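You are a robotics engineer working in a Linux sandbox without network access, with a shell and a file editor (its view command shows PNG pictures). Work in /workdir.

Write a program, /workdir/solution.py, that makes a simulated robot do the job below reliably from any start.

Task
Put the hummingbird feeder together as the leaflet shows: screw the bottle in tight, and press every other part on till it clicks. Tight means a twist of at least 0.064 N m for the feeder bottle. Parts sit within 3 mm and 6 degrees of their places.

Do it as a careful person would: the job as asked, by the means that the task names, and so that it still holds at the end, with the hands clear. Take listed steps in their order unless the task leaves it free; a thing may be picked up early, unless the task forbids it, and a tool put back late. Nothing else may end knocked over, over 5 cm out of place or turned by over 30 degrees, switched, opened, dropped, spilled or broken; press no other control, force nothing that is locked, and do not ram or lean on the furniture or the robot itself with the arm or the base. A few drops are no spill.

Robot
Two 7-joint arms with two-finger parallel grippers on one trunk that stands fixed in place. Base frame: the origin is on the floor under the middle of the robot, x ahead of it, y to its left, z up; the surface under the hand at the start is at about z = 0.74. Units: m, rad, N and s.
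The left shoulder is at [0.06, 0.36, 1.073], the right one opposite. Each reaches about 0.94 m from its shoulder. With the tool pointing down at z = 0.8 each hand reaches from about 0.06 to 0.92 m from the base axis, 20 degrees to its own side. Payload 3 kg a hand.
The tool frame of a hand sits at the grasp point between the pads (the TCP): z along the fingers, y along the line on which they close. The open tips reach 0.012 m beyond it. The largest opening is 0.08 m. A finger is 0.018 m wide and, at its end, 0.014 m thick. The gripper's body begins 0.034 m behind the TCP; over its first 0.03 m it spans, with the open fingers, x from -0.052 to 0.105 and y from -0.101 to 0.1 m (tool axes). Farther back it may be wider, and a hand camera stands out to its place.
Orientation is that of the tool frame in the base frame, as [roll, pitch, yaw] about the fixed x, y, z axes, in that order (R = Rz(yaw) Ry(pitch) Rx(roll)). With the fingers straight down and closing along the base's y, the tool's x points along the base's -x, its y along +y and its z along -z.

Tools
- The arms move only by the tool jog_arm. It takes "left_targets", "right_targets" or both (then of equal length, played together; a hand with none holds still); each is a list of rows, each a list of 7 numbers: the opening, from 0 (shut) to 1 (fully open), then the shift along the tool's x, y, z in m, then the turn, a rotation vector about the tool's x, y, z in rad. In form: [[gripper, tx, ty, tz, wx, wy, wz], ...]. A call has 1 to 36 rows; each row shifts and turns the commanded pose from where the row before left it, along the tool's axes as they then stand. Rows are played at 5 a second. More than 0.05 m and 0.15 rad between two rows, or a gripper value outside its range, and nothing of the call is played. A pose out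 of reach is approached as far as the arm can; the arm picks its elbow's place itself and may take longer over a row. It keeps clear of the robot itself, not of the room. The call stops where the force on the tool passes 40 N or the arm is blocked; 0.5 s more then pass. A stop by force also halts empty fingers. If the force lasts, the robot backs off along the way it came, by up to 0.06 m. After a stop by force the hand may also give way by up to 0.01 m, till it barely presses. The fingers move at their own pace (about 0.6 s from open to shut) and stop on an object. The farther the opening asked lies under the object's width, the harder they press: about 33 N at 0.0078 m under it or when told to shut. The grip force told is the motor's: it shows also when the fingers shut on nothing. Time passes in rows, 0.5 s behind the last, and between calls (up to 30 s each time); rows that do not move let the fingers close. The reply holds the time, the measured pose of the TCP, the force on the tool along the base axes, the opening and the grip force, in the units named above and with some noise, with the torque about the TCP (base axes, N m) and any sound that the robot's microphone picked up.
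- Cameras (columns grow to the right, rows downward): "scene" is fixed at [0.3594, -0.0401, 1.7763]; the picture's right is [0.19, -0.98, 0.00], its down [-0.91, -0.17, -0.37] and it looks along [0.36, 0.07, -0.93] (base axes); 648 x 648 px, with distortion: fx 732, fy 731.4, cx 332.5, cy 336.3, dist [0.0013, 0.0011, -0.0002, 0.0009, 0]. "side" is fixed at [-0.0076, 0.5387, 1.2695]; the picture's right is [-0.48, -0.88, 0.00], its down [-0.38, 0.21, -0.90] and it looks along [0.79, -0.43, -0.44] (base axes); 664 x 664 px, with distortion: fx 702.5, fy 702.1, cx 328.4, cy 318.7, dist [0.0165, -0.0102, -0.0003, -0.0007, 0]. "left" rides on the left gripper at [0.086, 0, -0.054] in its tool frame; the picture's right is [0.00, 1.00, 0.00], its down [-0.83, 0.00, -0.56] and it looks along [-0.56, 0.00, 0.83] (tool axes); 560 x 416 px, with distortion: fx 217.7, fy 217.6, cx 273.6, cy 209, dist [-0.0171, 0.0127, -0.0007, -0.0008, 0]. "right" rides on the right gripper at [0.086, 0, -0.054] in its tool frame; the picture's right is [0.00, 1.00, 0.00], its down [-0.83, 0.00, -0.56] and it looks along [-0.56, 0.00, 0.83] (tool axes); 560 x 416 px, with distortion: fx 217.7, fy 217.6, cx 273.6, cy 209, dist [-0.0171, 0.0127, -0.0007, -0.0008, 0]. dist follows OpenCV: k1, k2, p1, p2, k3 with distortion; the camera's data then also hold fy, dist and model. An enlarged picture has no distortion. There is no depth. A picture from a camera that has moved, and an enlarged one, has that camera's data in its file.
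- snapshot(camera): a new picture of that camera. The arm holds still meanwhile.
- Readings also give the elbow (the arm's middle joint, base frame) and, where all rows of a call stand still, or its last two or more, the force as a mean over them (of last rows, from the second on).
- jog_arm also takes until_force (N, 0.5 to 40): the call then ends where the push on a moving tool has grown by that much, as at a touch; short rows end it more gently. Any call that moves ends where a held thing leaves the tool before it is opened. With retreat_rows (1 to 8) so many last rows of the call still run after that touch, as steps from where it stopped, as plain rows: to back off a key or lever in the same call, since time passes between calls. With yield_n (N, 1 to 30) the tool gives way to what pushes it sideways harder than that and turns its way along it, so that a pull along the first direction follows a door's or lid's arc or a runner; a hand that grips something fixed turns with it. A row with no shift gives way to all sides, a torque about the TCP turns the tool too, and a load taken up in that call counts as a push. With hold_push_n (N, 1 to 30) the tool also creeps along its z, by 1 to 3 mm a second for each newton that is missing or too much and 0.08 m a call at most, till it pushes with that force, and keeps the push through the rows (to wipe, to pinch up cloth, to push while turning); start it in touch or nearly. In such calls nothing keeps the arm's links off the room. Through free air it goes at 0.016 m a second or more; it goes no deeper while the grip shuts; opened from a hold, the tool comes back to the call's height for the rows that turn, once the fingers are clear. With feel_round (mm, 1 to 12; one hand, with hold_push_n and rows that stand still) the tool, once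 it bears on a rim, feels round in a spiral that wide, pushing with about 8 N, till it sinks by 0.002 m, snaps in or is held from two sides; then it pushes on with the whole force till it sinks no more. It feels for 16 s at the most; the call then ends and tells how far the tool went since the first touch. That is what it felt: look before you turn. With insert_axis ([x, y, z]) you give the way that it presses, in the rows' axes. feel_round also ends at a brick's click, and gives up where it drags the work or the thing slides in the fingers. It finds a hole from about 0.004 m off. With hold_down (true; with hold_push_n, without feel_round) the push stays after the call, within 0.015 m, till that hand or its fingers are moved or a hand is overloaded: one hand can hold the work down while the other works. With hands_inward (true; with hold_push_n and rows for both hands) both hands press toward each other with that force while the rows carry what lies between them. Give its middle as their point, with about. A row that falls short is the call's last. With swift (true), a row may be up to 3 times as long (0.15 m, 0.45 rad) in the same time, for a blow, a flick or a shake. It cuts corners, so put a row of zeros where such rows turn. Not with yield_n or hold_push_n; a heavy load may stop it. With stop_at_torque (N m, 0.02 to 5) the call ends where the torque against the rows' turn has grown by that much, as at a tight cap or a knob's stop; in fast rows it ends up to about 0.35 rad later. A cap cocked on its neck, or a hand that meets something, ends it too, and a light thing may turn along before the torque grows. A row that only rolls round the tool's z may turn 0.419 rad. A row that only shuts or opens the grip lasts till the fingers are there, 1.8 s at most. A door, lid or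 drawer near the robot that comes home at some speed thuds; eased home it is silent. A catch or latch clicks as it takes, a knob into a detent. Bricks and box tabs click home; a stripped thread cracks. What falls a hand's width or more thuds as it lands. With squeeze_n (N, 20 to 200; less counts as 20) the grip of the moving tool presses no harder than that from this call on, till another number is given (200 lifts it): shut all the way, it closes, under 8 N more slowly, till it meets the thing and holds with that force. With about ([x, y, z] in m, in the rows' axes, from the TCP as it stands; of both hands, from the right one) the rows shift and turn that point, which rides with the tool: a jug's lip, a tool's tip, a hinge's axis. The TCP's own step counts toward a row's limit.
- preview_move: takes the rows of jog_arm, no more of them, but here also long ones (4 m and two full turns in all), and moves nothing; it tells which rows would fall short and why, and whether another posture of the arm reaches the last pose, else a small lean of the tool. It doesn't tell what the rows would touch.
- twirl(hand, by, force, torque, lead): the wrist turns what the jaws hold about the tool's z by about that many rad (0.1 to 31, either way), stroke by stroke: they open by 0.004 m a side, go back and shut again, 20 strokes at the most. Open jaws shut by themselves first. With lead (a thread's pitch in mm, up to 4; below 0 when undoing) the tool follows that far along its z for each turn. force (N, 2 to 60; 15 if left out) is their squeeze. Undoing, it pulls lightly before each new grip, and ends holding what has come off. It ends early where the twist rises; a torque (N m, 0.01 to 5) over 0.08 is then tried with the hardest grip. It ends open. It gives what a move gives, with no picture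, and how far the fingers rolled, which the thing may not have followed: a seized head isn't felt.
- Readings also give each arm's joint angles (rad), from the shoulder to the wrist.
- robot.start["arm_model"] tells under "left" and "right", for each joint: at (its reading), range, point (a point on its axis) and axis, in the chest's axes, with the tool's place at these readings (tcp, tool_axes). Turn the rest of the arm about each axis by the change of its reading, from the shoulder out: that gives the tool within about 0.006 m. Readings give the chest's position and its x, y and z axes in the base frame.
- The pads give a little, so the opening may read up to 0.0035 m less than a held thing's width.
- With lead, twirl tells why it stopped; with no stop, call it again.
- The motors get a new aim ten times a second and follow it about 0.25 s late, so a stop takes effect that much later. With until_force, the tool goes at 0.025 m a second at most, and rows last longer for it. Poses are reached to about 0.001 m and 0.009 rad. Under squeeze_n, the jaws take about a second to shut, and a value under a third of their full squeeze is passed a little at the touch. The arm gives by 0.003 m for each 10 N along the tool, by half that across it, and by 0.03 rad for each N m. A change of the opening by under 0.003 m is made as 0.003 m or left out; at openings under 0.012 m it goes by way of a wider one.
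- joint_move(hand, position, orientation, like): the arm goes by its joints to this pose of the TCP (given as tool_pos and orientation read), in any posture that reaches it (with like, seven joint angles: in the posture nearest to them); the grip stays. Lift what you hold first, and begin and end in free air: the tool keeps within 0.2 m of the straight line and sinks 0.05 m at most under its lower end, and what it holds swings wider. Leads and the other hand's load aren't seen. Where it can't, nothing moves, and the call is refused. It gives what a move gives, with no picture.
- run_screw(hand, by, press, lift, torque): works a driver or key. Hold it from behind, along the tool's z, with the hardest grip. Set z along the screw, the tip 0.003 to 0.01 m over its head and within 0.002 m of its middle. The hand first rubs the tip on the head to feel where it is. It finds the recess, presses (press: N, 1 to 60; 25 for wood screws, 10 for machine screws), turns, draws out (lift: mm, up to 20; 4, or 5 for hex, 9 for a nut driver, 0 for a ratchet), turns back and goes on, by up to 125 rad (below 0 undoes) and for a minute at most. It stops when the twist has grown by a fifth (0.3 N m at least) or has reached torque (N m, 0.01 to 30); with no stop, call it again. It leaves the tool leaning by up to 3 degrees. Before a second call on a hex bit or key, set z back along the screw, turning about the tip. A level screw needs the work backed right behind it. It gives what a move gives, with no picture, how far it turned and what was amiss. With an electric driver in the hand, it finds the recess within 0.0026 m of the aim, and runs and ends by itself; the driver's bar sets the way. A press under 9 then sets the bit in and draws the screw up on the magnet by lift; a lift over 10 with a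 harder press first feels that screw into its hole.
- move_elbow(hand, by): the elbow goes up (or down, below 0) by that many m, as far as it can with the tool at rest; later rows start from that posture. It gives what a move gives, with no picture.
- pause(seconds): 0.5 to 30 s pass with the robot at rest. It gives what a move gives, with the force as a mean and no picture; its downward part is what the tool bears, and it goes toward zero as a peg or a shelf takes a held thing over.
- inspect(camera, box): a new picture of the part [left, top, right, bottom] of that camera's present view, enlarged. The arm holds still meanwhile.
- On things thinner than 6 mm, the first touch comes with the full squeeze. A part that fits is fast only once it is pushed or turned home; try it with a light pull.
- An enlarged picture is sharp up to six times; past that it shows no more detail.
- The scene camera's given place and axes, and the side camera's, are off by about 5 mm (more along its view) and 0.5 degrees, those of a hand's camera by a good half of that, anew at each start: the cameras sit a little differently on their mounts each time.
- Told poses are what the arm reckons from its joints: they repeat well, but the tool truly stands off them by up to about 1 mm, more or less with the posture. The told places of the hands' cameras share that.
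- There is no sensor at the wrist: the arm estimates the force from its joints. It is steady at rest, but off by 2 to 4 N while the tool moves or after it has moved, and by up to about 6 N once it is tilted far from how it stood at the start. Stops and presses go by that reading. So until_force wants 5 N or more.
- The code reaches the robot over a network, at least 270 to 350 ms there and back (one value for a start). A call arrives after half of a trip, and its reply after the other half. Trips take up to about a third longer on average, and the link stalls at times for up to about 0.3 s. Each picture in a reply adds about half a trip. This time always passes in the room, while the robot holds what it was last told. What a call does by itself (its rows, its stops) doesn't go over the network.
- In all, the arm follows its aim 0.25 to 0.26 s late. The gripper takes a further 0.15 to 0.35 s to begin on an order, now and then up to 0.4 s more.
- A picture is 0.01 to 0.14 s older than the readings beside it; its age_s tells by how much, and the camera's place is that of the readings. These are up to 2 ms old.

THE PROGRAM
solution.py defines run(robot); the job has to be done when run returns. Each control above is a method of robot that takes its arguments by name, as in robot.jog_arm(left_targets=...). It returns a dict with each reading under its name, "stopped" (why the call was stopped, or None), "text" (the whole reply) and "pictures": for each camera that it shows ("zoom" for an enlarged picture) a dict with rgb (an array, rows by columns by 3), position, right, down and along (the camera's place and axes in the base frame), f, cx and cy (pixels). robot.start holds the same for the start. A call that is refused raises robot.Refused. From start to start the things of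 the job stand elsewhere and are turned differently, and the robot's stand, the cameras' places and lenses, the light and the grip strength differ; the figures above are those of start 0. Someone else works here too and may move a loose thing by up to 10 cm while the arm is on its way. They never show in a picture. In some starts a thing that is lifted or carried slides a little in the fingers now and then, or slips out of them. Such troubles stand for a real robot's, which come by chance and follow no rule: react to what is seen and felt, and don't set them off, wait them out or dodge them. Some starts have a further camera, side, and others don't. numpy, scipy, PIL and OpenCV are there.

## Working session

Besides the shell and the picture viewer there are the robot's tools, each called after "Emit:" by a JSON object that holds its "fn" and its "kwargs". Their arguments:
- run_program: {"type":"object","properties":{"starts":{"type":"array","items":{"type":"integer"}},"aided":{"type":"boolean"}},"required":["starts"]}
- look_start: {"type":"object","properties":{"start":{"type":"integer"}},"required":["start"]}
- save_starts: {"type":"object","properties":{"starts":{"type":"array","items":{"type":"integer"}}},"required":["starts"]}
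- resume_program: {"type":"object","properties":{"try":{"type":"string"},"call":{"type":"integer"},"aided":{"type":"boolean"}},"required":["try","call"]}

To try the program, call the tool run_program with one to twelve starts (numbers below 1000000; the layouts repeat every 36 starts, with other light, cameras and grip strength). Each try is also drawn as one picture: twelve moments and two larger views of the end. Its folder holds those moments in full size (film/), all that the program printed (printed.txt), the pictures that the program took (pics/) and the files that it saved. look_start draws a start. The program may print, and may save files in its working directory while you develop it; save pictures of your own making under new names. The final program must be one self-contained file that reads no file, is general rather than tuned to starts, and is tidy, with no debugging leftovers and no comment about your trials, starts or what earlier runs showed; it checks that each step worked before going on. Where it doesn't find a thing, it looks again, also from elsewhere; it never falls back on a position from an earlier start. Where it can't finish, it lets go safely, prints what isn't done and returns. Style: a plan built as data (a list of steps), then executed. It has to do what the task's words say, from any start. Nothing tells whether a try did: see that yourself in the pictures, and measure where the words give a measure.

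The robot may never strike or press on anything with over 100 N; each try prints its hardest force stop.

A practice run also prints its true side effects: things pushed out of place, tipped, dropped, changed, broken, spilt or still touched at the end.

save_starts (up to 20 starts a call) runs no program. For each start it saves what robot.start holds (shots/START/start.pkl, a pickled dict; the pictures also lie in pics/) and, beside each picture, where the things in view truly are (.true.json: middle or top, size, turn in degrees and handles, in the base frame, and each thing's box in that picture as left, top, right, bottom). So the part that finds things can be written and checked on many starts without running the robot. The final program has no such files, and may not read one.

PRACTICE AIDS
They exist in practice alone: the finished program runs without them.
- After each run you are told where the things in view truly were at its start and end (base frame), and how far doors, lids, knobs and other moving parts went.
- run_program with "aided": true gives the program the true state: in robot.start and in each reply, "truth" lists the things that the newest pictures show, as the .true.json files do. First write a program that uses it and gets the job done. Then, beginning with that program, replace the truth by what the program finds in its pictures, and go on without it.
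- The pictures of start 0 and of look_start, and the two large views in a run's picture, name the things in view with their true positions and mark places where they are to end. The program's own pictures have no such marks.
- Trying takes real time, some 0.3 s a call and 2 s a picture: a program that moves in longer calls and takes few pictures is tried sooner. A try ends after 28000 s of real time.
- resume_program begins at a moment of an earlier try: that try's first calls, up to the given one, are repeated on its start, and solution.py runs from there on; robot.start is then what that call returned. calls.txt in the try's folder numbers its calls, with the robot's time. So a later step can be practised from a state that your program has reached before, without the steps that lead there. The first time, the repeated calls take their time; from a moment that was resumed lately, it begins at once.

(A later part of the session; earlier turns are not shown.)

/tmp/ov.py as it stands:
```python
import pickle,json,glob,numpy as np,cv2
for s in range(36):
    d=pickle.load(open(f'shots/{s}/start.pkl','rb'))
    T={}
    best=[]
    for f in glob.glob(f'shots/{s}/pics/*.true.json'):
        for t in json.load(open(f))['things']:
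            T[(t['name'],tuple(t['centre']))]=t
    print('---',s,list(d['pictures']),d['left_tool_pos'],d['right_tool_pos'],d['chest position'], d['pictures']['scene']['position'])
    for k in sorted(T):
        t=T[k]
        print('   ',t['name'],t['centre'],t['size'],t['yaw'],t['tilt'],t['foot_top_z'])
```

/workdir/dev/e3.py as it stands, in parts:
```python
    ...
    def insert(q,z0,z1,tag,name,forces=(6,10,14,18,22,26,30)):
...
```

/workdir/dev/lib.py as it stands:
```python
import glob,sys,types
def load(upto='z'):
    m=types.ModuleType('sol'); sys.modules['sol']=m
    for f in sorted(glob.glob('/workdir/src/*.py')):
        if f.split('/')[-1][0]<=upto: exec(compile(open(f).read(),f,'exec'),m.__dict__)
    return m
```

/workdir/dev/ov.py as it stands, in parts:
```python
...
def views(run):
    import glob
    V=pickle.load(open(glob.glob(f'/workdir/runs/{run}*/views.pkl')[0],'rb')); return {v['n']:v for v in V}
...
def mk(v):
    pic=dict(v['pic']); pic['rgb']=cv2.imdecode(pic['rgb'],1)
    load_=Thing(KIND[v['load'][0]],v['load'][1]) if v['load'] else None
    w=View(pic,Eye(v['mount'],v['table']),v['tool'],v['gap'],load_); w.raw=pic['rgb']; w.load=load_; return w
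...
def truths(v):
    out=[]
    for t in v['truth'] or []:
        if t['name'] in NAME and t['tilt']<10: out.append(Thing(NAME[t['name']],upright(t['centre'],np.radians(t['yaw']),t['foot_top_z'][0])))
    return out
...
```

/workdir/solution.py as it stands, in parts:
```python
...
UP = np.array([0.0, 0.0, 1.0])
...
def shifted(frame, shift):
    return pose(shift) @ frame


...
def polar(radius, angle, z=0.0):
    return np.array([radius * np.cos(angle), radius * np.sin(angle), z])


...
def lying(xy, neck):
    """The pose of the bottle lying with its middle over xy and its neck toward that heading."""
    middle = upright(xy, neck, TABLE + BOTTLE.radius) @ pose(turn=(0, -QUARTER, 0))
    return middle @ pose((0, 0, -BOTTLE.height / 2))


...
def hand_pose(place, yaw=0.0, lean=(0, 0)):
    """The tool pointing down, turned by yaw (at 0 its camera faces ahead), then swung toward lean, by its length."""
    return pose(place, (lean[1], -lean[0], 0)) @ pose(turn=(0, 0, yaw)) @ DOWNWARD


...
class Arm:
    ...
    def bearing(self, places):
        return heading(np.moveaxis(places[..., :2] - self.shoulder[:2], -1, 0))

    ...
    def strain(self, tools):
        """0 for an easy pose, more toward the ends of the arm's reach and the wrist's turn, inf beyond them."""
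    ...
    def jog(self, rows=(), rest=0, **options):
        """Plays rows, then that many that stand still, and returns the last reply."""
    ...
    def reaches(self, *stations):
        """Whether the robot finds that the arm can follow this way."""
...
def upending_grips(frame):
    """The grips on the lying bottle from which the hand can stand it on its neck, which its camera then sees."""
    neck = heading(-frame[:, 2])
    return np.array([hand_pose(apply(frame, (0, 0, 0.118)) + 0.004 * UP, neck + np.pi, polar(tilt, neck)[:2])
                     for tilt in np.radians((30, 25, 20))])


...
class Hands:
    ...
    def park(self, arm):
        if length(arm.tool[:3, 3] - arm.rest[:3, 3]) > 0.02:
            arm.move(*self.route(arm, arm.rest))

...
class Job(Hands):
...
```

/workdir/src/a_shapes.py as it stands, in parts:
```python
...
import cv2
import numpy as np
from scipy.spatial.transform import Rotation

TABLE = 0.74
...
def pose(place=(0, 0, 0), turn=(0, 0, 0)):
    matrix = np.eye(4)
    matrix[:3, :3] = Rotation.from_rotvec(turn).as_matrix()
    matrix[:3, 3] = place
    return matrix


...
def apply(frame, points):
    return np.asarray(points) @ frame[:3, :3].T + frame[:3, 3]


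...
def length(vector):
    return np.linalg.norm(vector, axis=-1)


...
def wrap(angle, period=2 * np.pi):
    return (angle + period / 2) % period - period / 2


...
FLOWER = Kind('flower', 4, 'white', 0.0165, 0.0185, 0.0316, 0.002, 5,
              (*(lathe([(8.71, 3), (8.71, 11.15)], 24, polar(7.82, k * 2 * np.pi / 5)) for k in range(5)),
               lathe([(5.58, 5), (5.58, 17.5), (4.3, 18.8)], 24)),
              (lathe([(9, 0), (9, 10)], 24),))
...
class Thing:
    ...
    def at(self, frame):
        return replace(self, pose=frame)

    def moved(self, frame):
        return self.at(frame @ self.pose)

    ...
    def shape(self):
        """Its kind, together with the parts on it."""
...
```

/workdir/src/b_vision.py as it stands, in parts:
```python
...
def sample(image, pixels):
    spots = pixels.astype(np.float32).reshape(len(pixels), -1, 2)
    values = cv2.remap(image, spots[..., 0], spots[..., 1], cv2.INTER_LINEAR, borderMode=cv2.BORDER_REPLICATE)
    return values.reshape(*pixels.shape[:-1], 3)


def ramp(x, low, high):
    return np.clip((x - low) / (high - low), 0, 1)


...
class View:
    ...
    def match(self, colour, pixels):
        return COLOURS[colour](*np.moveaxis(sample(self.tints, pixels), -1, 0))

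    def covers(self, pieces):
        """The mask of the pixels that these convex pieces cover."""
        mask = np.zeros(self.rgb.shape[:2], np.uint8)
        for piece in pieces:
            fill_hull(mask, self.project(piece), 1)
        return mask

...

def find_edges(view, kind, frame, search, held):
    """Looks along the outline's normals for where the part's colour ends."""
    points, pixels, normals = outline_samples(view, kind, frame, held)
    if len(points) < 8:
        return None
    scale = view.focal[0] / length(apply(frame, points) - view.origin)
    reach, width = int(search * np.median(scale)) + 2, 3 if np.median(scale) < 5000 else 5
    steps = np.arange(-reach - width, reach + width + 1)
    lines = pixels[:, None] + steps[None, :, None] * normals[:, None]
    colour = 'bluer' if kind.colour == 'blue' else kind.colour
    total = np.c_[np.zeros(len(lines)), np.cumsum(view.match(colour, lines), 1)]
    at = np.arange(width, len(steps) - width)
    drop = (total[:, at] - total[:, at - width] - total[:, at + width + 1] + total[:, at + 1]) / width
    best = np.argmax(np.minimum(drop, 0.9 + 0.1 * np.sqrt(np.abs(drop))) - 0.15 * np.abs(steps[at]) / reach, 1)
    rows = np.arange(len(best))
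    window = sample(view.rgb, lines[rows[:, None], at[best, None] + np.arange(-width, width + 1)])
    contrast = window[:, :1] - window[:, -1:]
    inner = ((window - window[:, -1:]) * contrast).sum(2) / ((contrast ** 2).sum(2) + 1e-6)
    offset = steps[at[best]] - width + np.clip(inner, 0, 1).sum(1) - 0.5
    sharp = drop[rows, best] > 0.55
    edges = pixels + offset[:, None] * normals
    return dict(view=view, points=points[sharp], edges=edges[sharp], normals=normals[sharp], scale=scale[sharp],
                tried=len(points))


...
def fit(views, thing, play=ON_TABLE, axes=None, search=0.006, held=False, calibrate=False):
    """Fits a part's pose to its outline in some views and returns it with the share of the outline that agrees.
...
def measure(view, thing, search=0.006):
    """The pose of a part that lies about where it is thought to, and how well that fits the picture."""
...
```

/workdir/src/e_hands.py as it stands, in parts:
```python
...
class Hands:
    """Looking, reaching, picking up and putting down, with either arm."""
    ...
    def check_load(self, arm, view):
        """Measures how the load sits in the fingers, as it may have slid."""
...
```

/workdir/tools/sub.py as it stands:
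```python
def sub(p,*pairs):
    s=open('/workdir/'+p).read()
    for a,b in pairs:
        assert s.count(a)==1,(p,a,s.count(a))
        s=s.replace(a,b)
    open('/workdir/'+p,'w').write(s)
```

View /tmp/ov.png

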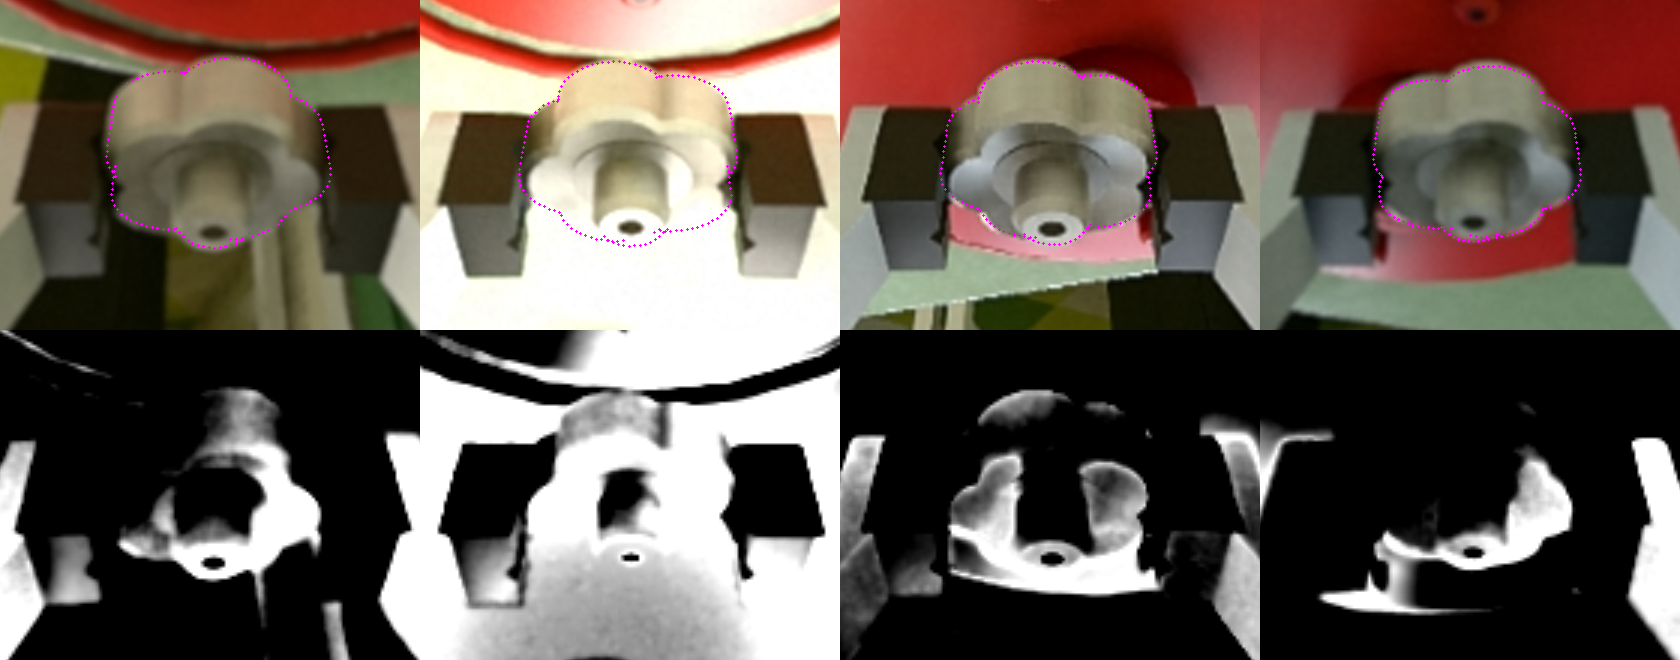

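View /workdir/runs/017_start3/film.png

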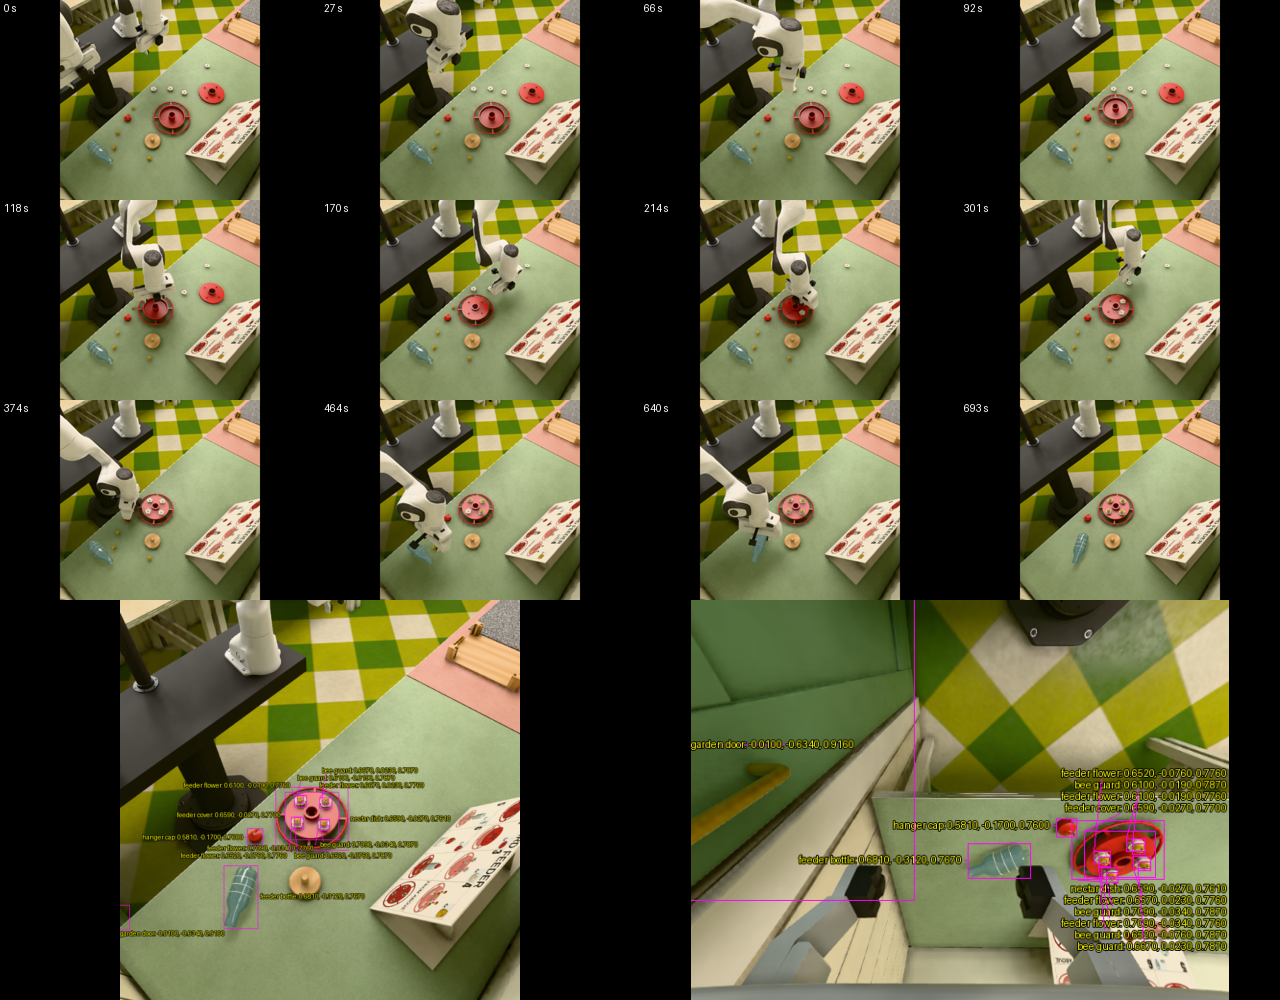

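```bash
cd /workdir && cat > dev/e9.py <<'E'

np.set_printoptions(precision=2,suppress=True,linewidth=200)
def run(robot):
    job=Job(robot); L,R=job.arms
    job.park(L)
    peg=np.array([0.772,-0.179]); out=[]
    def go(*st):
        rows=R.rows(st); es=[]
        for i in range(0,len(rows),6):
            r=R.jog(rows[i:i+6]); es.append(r['right_elbow'])
            if r['stopped']: out.append('  STOP '+r['stopped'][:60]); break
        es=np.array(es); return f"elbow y {es[:,1].min():.2f}..{es[:,1].max():.2f} zmin {es[:,2].min():.2f} q {np.array(r['right_joint angles'])}"
    for neck in (0.05,2.0,3.14,-1.6):
        g=shifted(upending_grips(lying((0.63,-0.39),neck))[2],0.12*UP)
        if not np.isfinite(R.strain(g)): out.append(f'neck {neck} no grip'); continue
        for a in (-0.9,-0.6,-0.3,0.0,0.3):
            s=go(g)
            goal=hand_pose((*peg,0.93),R.bearing(peg)+a,polar(np.radians(70),R.bearing(peg)+a)[:2])
            ok=R.reaches(goal,shifted(goal,-0.06*UP))
            out.append(f'neck {neck} aslant {a} back: {s[:30]} | '+(go(goal,shifted(goal,-0.05*UP)) if ok else 'no'))
            if ok: go(goal)
    print('\n'.join(out))
E
cat src/*.py dev/e9.py > solution.py
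```

```text
(no output)
```

Emit:
{"fn": "run_program", "kwargs": {"starts": [3]}}

```text
start 3: the program ran to its end; ended at 278 s after 162 calls; force stops 0; side effects: garden door is still touched; picture: runs/018_start3/film.png
truly, at the start (base frame, m): nectar dish middle [0.761, -0.012, 0.761], turned 178.0 degrees; feeder cover middle [0.834, 0.27, 0.752], turned 88.0 degrees; feeder flower middle [0.631, 0.134, 0.749], turned 152.0 degrees; bee guard middle [0.558, -0.105, 0.748], turned 86.0 degrees; feeder flower middle [0.557, 0.066, 0.749], turned 42.0 degrees; bee guard middle [0.819, -0.253, 0.748], turned -6.0 degrees; feeder flower middle [0.711, 0.166, 0.749], turned -172.0 degrees; bee guard middle [0.651, -0.329, 0.748], turned 21.0 degrees; feeder flower middle [0.695, 0.432, 0.749], turned -86.0 degrees; bee guard middle [0.605, -0.264, 0.748], turned -7.0 degrees; feeder bottle middle [0.626, -0.389, 0.768], turned 3.0 degrees; hanger cap middle [0.581, -0.17, 0.76], turned -98.0 degrees; draining peg middle [0.772, -0.179, 0.761], turned -90.0 degrees
truly, at the end (base frame, m): nectar dish middle [0.761, -0.012, 0.761], turned 178.0 degrees; feeder cover middle [0.834, 0.27, 0.752], turned 88.0 degrees; feeder flower middle [0.631, 0.134, 0.749], turned 152.0 degrees; bee guard middle [0.558, -0.105, 0.748], turned 86.0 degrees; feeder flower middle [0.557, 0.066, 0.749], turned 42.0 degrees; bee guard middle [0.819, -0.253, 0.748], turned -6.0 degrees; feeder flower middle [0.711, 0.166, 0.749], turned -172.0 degrees; bee guard middle [0.651, -0.329, 0.748], turned 21.0 degrees; feeder flower middle [0.695, 0.432, 0.749], turned -86.0 degrees; bee guard middle [0.605, -0.264, 0.748], turned -7.0 degrees; feeder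 bottle middle [0.626, -0.389, 0.768], turned 3.0 degrees; hanger cap middle [0.581, -0.17, 0.76], turned -98.0 degrees; draining peg middle [0.772, -0.179, 0.761], turned -90.0 degrees; leaflet middle [1.052, 0.074, 0.873], turned -96.0 degrees
min 1.24 q [ 1.02  0.86 -0.89  2.15 -0.04 -0.57  0.11]
neck 0.05 aslant 0.0 back: elbow y -0.31..-0.17 zmin 1.26 | no
  STOP stopped in row 6 (right hand): the arm was blocked; the comm
neck 0.05 aslant 0.3 back: elbow y -0.31..-0.31 zmin 1.31 | elbow y -0.50..-0.34 zmin 1.17 q [-0.69  1.14  1.08  2.02  0.   -0.56 -1.16]
  STOP stopped in row 2 (right hand): the arm was blocked; the comm
neck 2.0 aslant -0.9 back: elbow y -0.49..-0.43 zmin 1.27 | elbow y -0.35..-0.09 zmin 1.15 q [ 1.26  1.23 -1.13  1.76 -0.67  0.31  2.08]
neck 2.0 aslant -0.6 back: elbow y -0.38..-0.23 zmin 1.31 | elbow y -0.33..-0.07 zmin 1.08 q [ 1.33  1.45 -1.16  1.9   0.39 -0.21  1.13]
neck 2.0 aslant -0.3 back: elbow y -0.38..-0.25 zmin 1.31 | elbow y -0.35..-0.15 zmin 1.21 q [ 1.03  0.96 -0.91  2.04  0.01 -0.57  0.91]
neck 2.0 aslant 0.0 back: elbow y -0.50..-0.37 zmin 1.30 | no
  STOP stopped in row 2 (right hand): the arm was blocked (forearm 
neck 2.0 aslant 0.3 back: elbow y -0.50..-0.50 zmin 1.30 | elbow y -0.51..-0.51 zmin 1.29 q [-0.95  0.64  0.94  2.08 -0.11  0.46  0.51]
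  STOP stopped in row 4 (right hand): the arm was blocked; the comm
neck 3.14 aslant -0.9 back: elbow y -0.48..-0.46 zmin 1.27 | elbow y -0.40..-0.06 zmin 1.08 q [ 1.37  1.46 -1.24  1.8   0.02  0.23  1.61]
neck 3.14 aslant -0.6 back: elbow y -0.32..-0.18 zmin 1.28 | elbow y -0.26..-0.07 zmin 1.07 q [ 1.32  1.46 -1.15  1.89  0.43 -0.19  1.08]
neck 3.14 aslant -0.3 back: elbow y -0.32..-0.22 zmin 1.28 | elbow y -0.29..-0.11 zmin 1.17 q [ 1.15  1.14 -1.06  1.99 -0.   -0.57  1.03]
neck 3.14 aslant 0.0 back: elbow y -0.40..-0.34 zmin 1.29 | no
  STOP stopped in row 5 (right hand): the arm was blocked (forearm 
neck 3.14 aslant 0.3 back: elbow y -0.40..-0.40 zmin 1.29 | elbow y -0.49..-0.41 zmin 1.16 q [-0.65  1.15  1.04  1.98 -0.04 -0.56 -1.  ]
  STOP stopped in row 1 (right hand): the arm was blocked (forearm 
neck -1.6 aslant -0.9 back: elbow y -0.38..-0.31 zmin 1.31 | elbow y -0.28..-0.07 zmin 1.10 q [ 1.34  1.38 -1.21  1.79 -0.27  0.24  1.81]
neck -1.6 aslant -0.6 back: elbow y -0.31..-0.13 zmin 1.24 | elbow y -0.27..-0.07 zmin 1.08 q [ 1.34  1.47 -1.21  1.91  0.13 -0.19  1.38]
neck -1.6 aslant -0.3 back: elbow y -0.31..-0.14 zmin 1.25 | elbow y -0.28..-0.10 zmin 1.14 q [ 1.2   1.25 -1.17  1.98 -0.07 -0.57  1.22]
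neck -1.6 aslant 0.0 back: elbow y -0.34..-0.18 zmin 1.27 | no
neck -1.6 aslant 0.3 back: elbow y -0.34..-0.34 zmin 1.34 | elbow y -0.49..-0.34 zmin 1.17 q [-0.67  1.14  1.06  2.   -0.03 -0.57 -1.03]
```

```bash
cd /workdir && python3 - <<'E'
import sys,re; sys.path.insert(0,'tools')
from sub import sub
sub('src/b_vision.py',
("""def find_edges(view, kind, frame, search, held):""","""def likeness(view, kind, frame, pixels):
    \"\"\"How much more these pixels look like what lies inside the part's outline than like its surroundings.\"\"\"
    body = view.covers(apply(frame, piece) for piece in kind.outline + kind.filling)
    depth = cv2.distanceTransform(body, cv2.DIST_L2, 3) - cv2.distanceTransform(1 - body, cv2.DIST_L2, 3)
    weights, densities = np.float32((14, 14, 6)), []
    tints = sample(view.tints, pixels).reshape(-1, 3) * weights
    for low, high in ((0.1, 1), (-0.7, -0.1)):
        examples = view.tints[(depth >= low * depth.max()) & (depth <= high * depth.max())] * weights
        examples = examples[::len(examples) // 200 + 1]
        densities.append(np.mean((1 + cdist(tints, examples, 'sqeuclidean')) ** -3, 1))
    return (densities[0] / (densities[0] + densities[1])).reshape(pixels.shape[:-1])


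def find_edges(view, kind, frame, search, held):"""),
("""    colour = 'bluer' if kind.colour == 'blue' else kind.colour
    total = np.c_[np.zeros(len(lines)), np.cumsum(view.match(colour, lines), 1)]
""","""    if kind.colour == 'white':      # white takes on whatever light or shade falls on it
        inside = ramp(likeness(view, kind, frame, lines), 0.2, 0.8)
    else:
        inside = view.match('bluer' if kind.colour == 'blue' else kind.colour, lines)
    total = np.c_[np.zeros(len(lines)), np.cumsum(inside, 1)]
"""))
sub('src/a_shapes.py',("import numpy as np\n","import numpy as np\nfrom scipy.spatial.distance import cdist\n"))
E
cat > dev/t_fl.py <<'E'
import sys,time,glob; sys.path.insert(0,'/workdir/dev')
from ov import *
np.set_printoptions(precision=1,suppress=True,linewidth=200)
rng=np.random.default_rng(0)
class A: pass
for run in sys.argv[1:]:
    V=views(run); H=[];T=[];N=[]
    for n,v in V.items():
        if v['load'] and v['load'][0]=='flower':
            w=mk(v); res=[]
            for sh,tu in (((0,0,0),(0,0,0)),((0.003,0,0.002),(0,0,0)),((-0.003,0,-0.003),(0,0.1,0.25))):
                a=A(); a.load=w.load.at(pose(sh)@pose(turn=tu)@w.load.pose)
                try: Hands.check_load(None,a,w); res.append(a.load.pose)
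                except Setback: res.append(w.load.pose*np.nan)
            s=fit([w],w.load.moved(w.tool),(0.001, 0.0005, 0.001, 0.005, 0.015, 0.05),w.tool[:3,:3],0.004,held=True)[1]
            H.append(f"{s:.2f}:"+'/'.join(f"{length((r-w.load.pose)[:3,3])*1e3:.1f}" for r in res))
        elif not v['load'] and v['tool'][2,3]<0.83:
            w=mk(v)
            for t in truths(v):
                if t.kind is FLOWER and length(t.xy-w.tool[:2,3])<0.02 and t.pose[2,3]<0.745:
                    t0=time.time()
                    f,s=measure(w,t.at(shifted(t.pose,(0.004,-0.003,0))@pose(turn=(0,0,rng.uniform(0,6))))); dt=time.time()-t0
                    T.append(f"{s:.2f}:{length(t.at(f).xy-t.xy)*1e3:.1f},{np.degrees(wrap(t.at(f).yaw-t.yaw,FLOWER.period)):.0f}")
                    N.append(f"{measure(w,t.moved(pose((0.04,0.02,0))))[1]:.2f}")
    print(run,'held',' '.join(H),'\n   table',' '.join(T),'\n   absent',' '.join(N))
print(dt)
E
python3 dev/t_fl.py 016_start1 016_start24 017_start{2,3,4,5,6,8}
```

```text
016_start1 held 0.88:0.6/0.8/1.9 0.90:0.9/1.2/5.4 0.81:1.3/1.7/3.7 
   table 0.99:1.3,1 0.99:0.4,2 1.00:1.1,0 0.99:0.5,0 
   absent 0.00 0.00 0.00 0.00
016_start24 held 0.85:0.4/0.3/0.9 0.93:0.6/1.1/2.4 0.77:0.4/0.3/1.3 0.77:0.3/0.6/1.3 
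   table 1.00:1.0,0 0.99:0.7,-0 0.95:0.6,-1 0.61:4.0,-34 0.99:0.3,1 
   absent 0.00 0.00 0.00 0.00 0.00
017_start2 held 0.88:0.9/1.2/2.2 0.91:1.0/1.3/2.1 0.71:1.1/2.7/7.5 
   table 1.00:0.9,-0 1.00:1.4,-0 1.00:1.2,-0 1.00:1.0,-0 
   absent 0.32 0.00 0.00 0.00
017_start3 held 0.94:1.6/1.2/4.0 0.92:0.6/0.3/1.9 0.73:0.6/1.1/5.1 0.85:1.1/0.8/5.2 0.88:1.1/2.7/3.4 
   table 1.00:0.4,1 1.00:0.3,-0 0.56:4.4,-4 1.00:0.4,-0 0.95:0.3,0 
   absent 0.00 0.00 0.00 0.18 0.18
017_start4 held 0.83:0.2/2.0/2.7 0.91:0.7/0.8/0.4 0.80:2.3/2.0/2.0 0.90:0.4/0.4/3.2 0.87:0.5/0.6/2.2 
   table 0.99:1.0,-1 0.98:1.0,1 0.98:0.6,1 1.00:0.7,-0 1.00:0.6,0 
   absent 0.00 0.00 0.00 0.00 0.20
017_start5 held 0.86:0.4/0.6/0.9 0.59:2.9/8.6/5.0 0.77:2.7/2.9/4.8 0.64:2.1/1.8/7.7 
   table 1.00:1.2,0 0.97:1.7,-0 0.58:1.8,25 0.56:2.1,24 0.97:0.9,-1 
   absent 0.16 0.18 0.19 0.00 0.00
017_start6 held 0.88:1.3/4.6/7.9 0.88:0.5/0.2/4.2 0.90:1.0/0.6/4.4 0.87:3.1/0.1/6.3 0.33:7.6/22.4/4.5 
   table 0.95:0.7,-1 0.97:1.2,-1 0.50:3.0,-7 0.55:2.9,-28 
   absent 0.00 0.00 0.00 0.00
017_start8 held 0.91:2.7/2.9/1.5 
   table 0.97:0.4,-1 
   absent 0.00
0.1737825870513916
```

```bash
cd /workdir && ls && cat build.sh && wc -l src/* dev/*.py && cat src/a_shapes.py
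```

```text
build.sh
dev
pics
runs
shots
solution.py
src
start0
tools
#!/bin/bash
cd /workdir; cat src/*.py > solution.py; [ "$1" = dev ] && cat dev/trace.py >> solution.py; python3 -m pyflakes solution.py 2>/dev/null; python3 -c "import solution"; wc -l solution.py
   186 src/a_shapes.py
   416 src/b_vision.py
   126 src/c_arm.py
   142 src/d_bench.py
   308 src/e_hands.py
   274 src/f_job.py
    60 dev/base.py
    28 dev/e1.py
    28 dev/e2.py
    29 dev/e3.py
    39 dev/e4.py
     6 dev/e5.py
    20 dev/e6.py
    14 dev/e7.py
    23 dev/e8.py
    22 dev/e9.py
   124 dev/geo.py
     6 dev/lib.py
    34 dev/ov.py
    10 dev/ov2.py
    10 dev/ov3.py
    16 dev/t_cal.py
    29 dev/t_det.py
    14 dev/t_dish.py
    27 dev/t_fit.py
    26 dev/t_fl.py
    22 dev/t_held.py
    69 dev/trace.py
  2108 total
"""Puts the hummingbird feeder together in the leaflet's order.

The hand cameras find the parts by colour and measure them by their outlines. The job is a list of
steps (make_plan) that run() carries out one by one; a step that fails is tried again after a new look.
Poses are 4 x 4 matrices in the base frame, in metres.
"""
from dataclasses import dataclass, field, replace

import cv2
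import numpy as np
from scipy.spatial.distance import cdist
from scipy.spatial.transform import Rotation

TABLE = 0.74
QUARTER = np.pi / 2
UP = np.array([0.0, 0.0, 1.0])


class Setback(Exception):
    """Something did not go as meant; the step can be tried again."""


# ---------------------------------------------------------------- geometry

def pose(place=(0, 0, 0), turn=(0, 0, 0)):
    matrix = np.eye(4)
    matrix[:3, :3] = Rotation.from_rotvec(turn).as_matrix()
    matrix[:3, 3] = place
    return matrix


def upright(xy, yaw=0.0, z=TABLE):
    return pose((xy[0], xy[1], z), (0, 0, yaw))


def shifted(frame, shift):
    return pose(shift) @ frame


def apply(frame, points):
    return np.asarray(points) @ frame[:3, :3].T + frame[:3, 3]


def heading(vector):
    return np.arctan2(vector[1], vector[0])


def length(vector):
    return np.linalg.norm(vector, axis=-1)


def slant(frame):
    """The angle between the z axis of a frame and the vertical."""
    return np.arccos(np.clip(frame[2, 2], -1, 1))


def wrap(angle, period=2 * np.pi):
    return (angle + period / 2) % period - period / 2


def polar(radius, angle, z=0.0):
    return np.array([radius * np.cos(angle), radius * np.sin(angle), z])


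def lathe(profile, sides=48, at=(0, 0, 0)):
    """The corners of a convex round body, from its (radius, height) pairs in mm."""
    angles = np.arange(sides) * 2 * np.pi / sides
    return np.array([polar(r, a, z) + at for r, z in profile for a in angles]) / 1000


def box(xs, ys, zs):
    return np.array([(x, y, z) for x in xs for y in ys for z in zs], float)


def hoop(radius, tube, z, sides):
    ball = [(tube * np.cos(a), tube * np.sin(a)) for a in np.radians([-75, -45, -15, 15, 45, 75])]
    knots = [lathe(ball, 12, polar(radius, k * 2 * np.pi / sides, z)) for k in range(sides)]
    return [np.vstack((knots[k - 1], knots[k])) for k in range(sides)]


# ---------------------------------------------------------------- the parts

@dataclass(frozen=True, eq=False)
class Kind:
    """A kind of part as convex pieces. Its frame has z along its axis, from its foot."""
    name: str
    count: int
    colour: str
    radius: float       # of its footprint
    height: float
    waist: float        # its width where it is gripped
    ledge: float        # how far over its foot the fingertips stay
    fold: int           # how often its look repeats round its axis
    outline: tuple      # pieces whose edges show
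    filling: tuple = ()  # pieces that only hide edges

    @property
    def period(self):
        return 2 * np.pi / self.fold


SEAT_RADIUS = 0.0505    # of the circle on which the cover's four pegs stand
ON_PEG = 0.0143         # the height of the bottle's mouth when it stands on the draining peg

DISH = Kind('dish', 1, 'red', 0.101, 0.042, 0.036, 0.029, 4,
            (lathe([(67.8, 0), (70, 24.3)], 96), *hoop(97.06, 3.3, 12.35, 24),
             *(apply(pose(turn=(0, 0, (k + 0.5) * QUARTER)), box((66, 97), (-3.6, 3.6), (9.3, 15.3)) / 1000)
               for k in range(4))),
            (lathe([(18, 0), (18, 42)]),))
COVER = Kind('cover', 1, 'red', 0.074, 0.025, 0.044, 0.0125, 4,
             (lathe([(73.6, 0), (74, 10.25)], 96),),
             (lathe([(22, 0), (22, 25)]),
              *(lathe([(5, 0), (5, 20)], 12, polar(SEAT_RADIUS * 1000, k * QUARTER)) for k in range(4))))
FLOWER = Kind('flower', 4, 'white', 0.0165, 0.0185, 0.0316, 0.002, 5,
              (*(lathe([(8.71, 3), (8.71, 11.15)], 24, polar(7.82, k * 2 * np.pi / 5)) for k in range(5)),
               lathe([(5.58, 5), (5.58, 17.5), (4.3, 18.8)], 24)),
              (lathe([(9, 0), (9, 10)], 24),))
GUARD = Kind('bee guard', 4, 'yellow', 0.009, 0.0165, 0.018, 0.002, 6,
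             (lathe([(9, 0), (9, 9.2)]),),
             (lathe([(8.3, 9), (7, 13), (4, 15.8), (1, 16.7)], 24),))
CAP = Kind('hanger cap', 1, 'red', 0.019, 0.04, 0.0378, 0.003, 2,
           (lathe([(18.9, 0), (18.9, 17.3)]),),
           (lathe([(16, 17.3), (11, 22), (11, 35), (5, 41)], 24),))
PEG = Kind('draining peg', 1, 'tan', 0.04, 0.042, 0.019, 0.017, 1,
           (lathe([(39.9, 0), (39.9, 11.9), (37.5, 14.3)], 96), lathe([(9.5, 10), (9.5, 37.9), (7, 42)], 24)))
BOTTLE = Kind('bottle', 1, 'blue', 0.028, 0.153, 0.056, 0.115, 1,
              (lathe([(13.5, 0), (13.5, 32.8)]),
               lathe([(13.5, 32.8), (27.6, 54), (27.6, 136.5), (23.7, 140.4)]),
               lathe([(7.8, 140), (7.8, 152.5)], 24)))
KINDS = (DISH, COVER, FLOWER, GUARD, CAP, PEG, BOTTLE)


def lying(xy, neck):
    """The pose of the bottle lying with its middle over xy and its neck toward that heading."""
    middle = upright(xy, neck, TABLE + BOTTLE.radius) @ pose(turn=(0, -QUARTER, 0))
    return middle @ pose((0, 0, -BOTTLE.height / 2))


@dataclass(eq=False)
class Thing:
    kind: Kind
    pose: np.ndarray
    doubt: float = 0.001    # how far its place may be off
    sightings: int = 1
    fitted: list = field(default_factory=list)      # the parts on it, posed in its frame

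    @property
    def middle(self):
        return apply(self.pose, (0, 0, self.kind.height / 2))

    @property
    def xy(self):
        return self.middle[:2]

    @property
    def yaw(self):
        return heading(self.pose[:, 0])

    @property
    def lies(self):
        return slant(self.pose) > 0.8

    def at(self, frame):
        return replace(self, pose=frame)

    def moved(self, frame):
        return self.at(frame @ self.pose)

    def settled(self):
        """The nearest pose in which it can rest: on the table or, for the upright bottle, also on the peg."""
        if self.lies:
            return lying(self.xy, heading(-self.pose[:, 2]))
        return upright(self.xy, self.yaw, TABLE + ON_PEG * (self.kind is BOTTLE and self.pose[2, 3] > TABLE + 0.007))

    def shape(self):
        """Its kind, together with the parts on it."""
        outline, filling = list(self.kind.outline), list(self.kind.filling)
        for part in self.fitted:
            (outline if part.kind is COVER else filling).extend(apply(part.pose, p) for p in part.kind.outline)
            filling.extend(apply(part.pose, p) for p in part.kind.filling)
        waist = self.fitted[0].kind.waist if self.fitted else self.kind.waist
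        return replace(self.kind, outline=outline, filling=filling, waist=waist)

    def pieces(self):
        shape = self.shape()
        return [apply(self.pose, piece) for piece in shape.outline + shape.filling]
```

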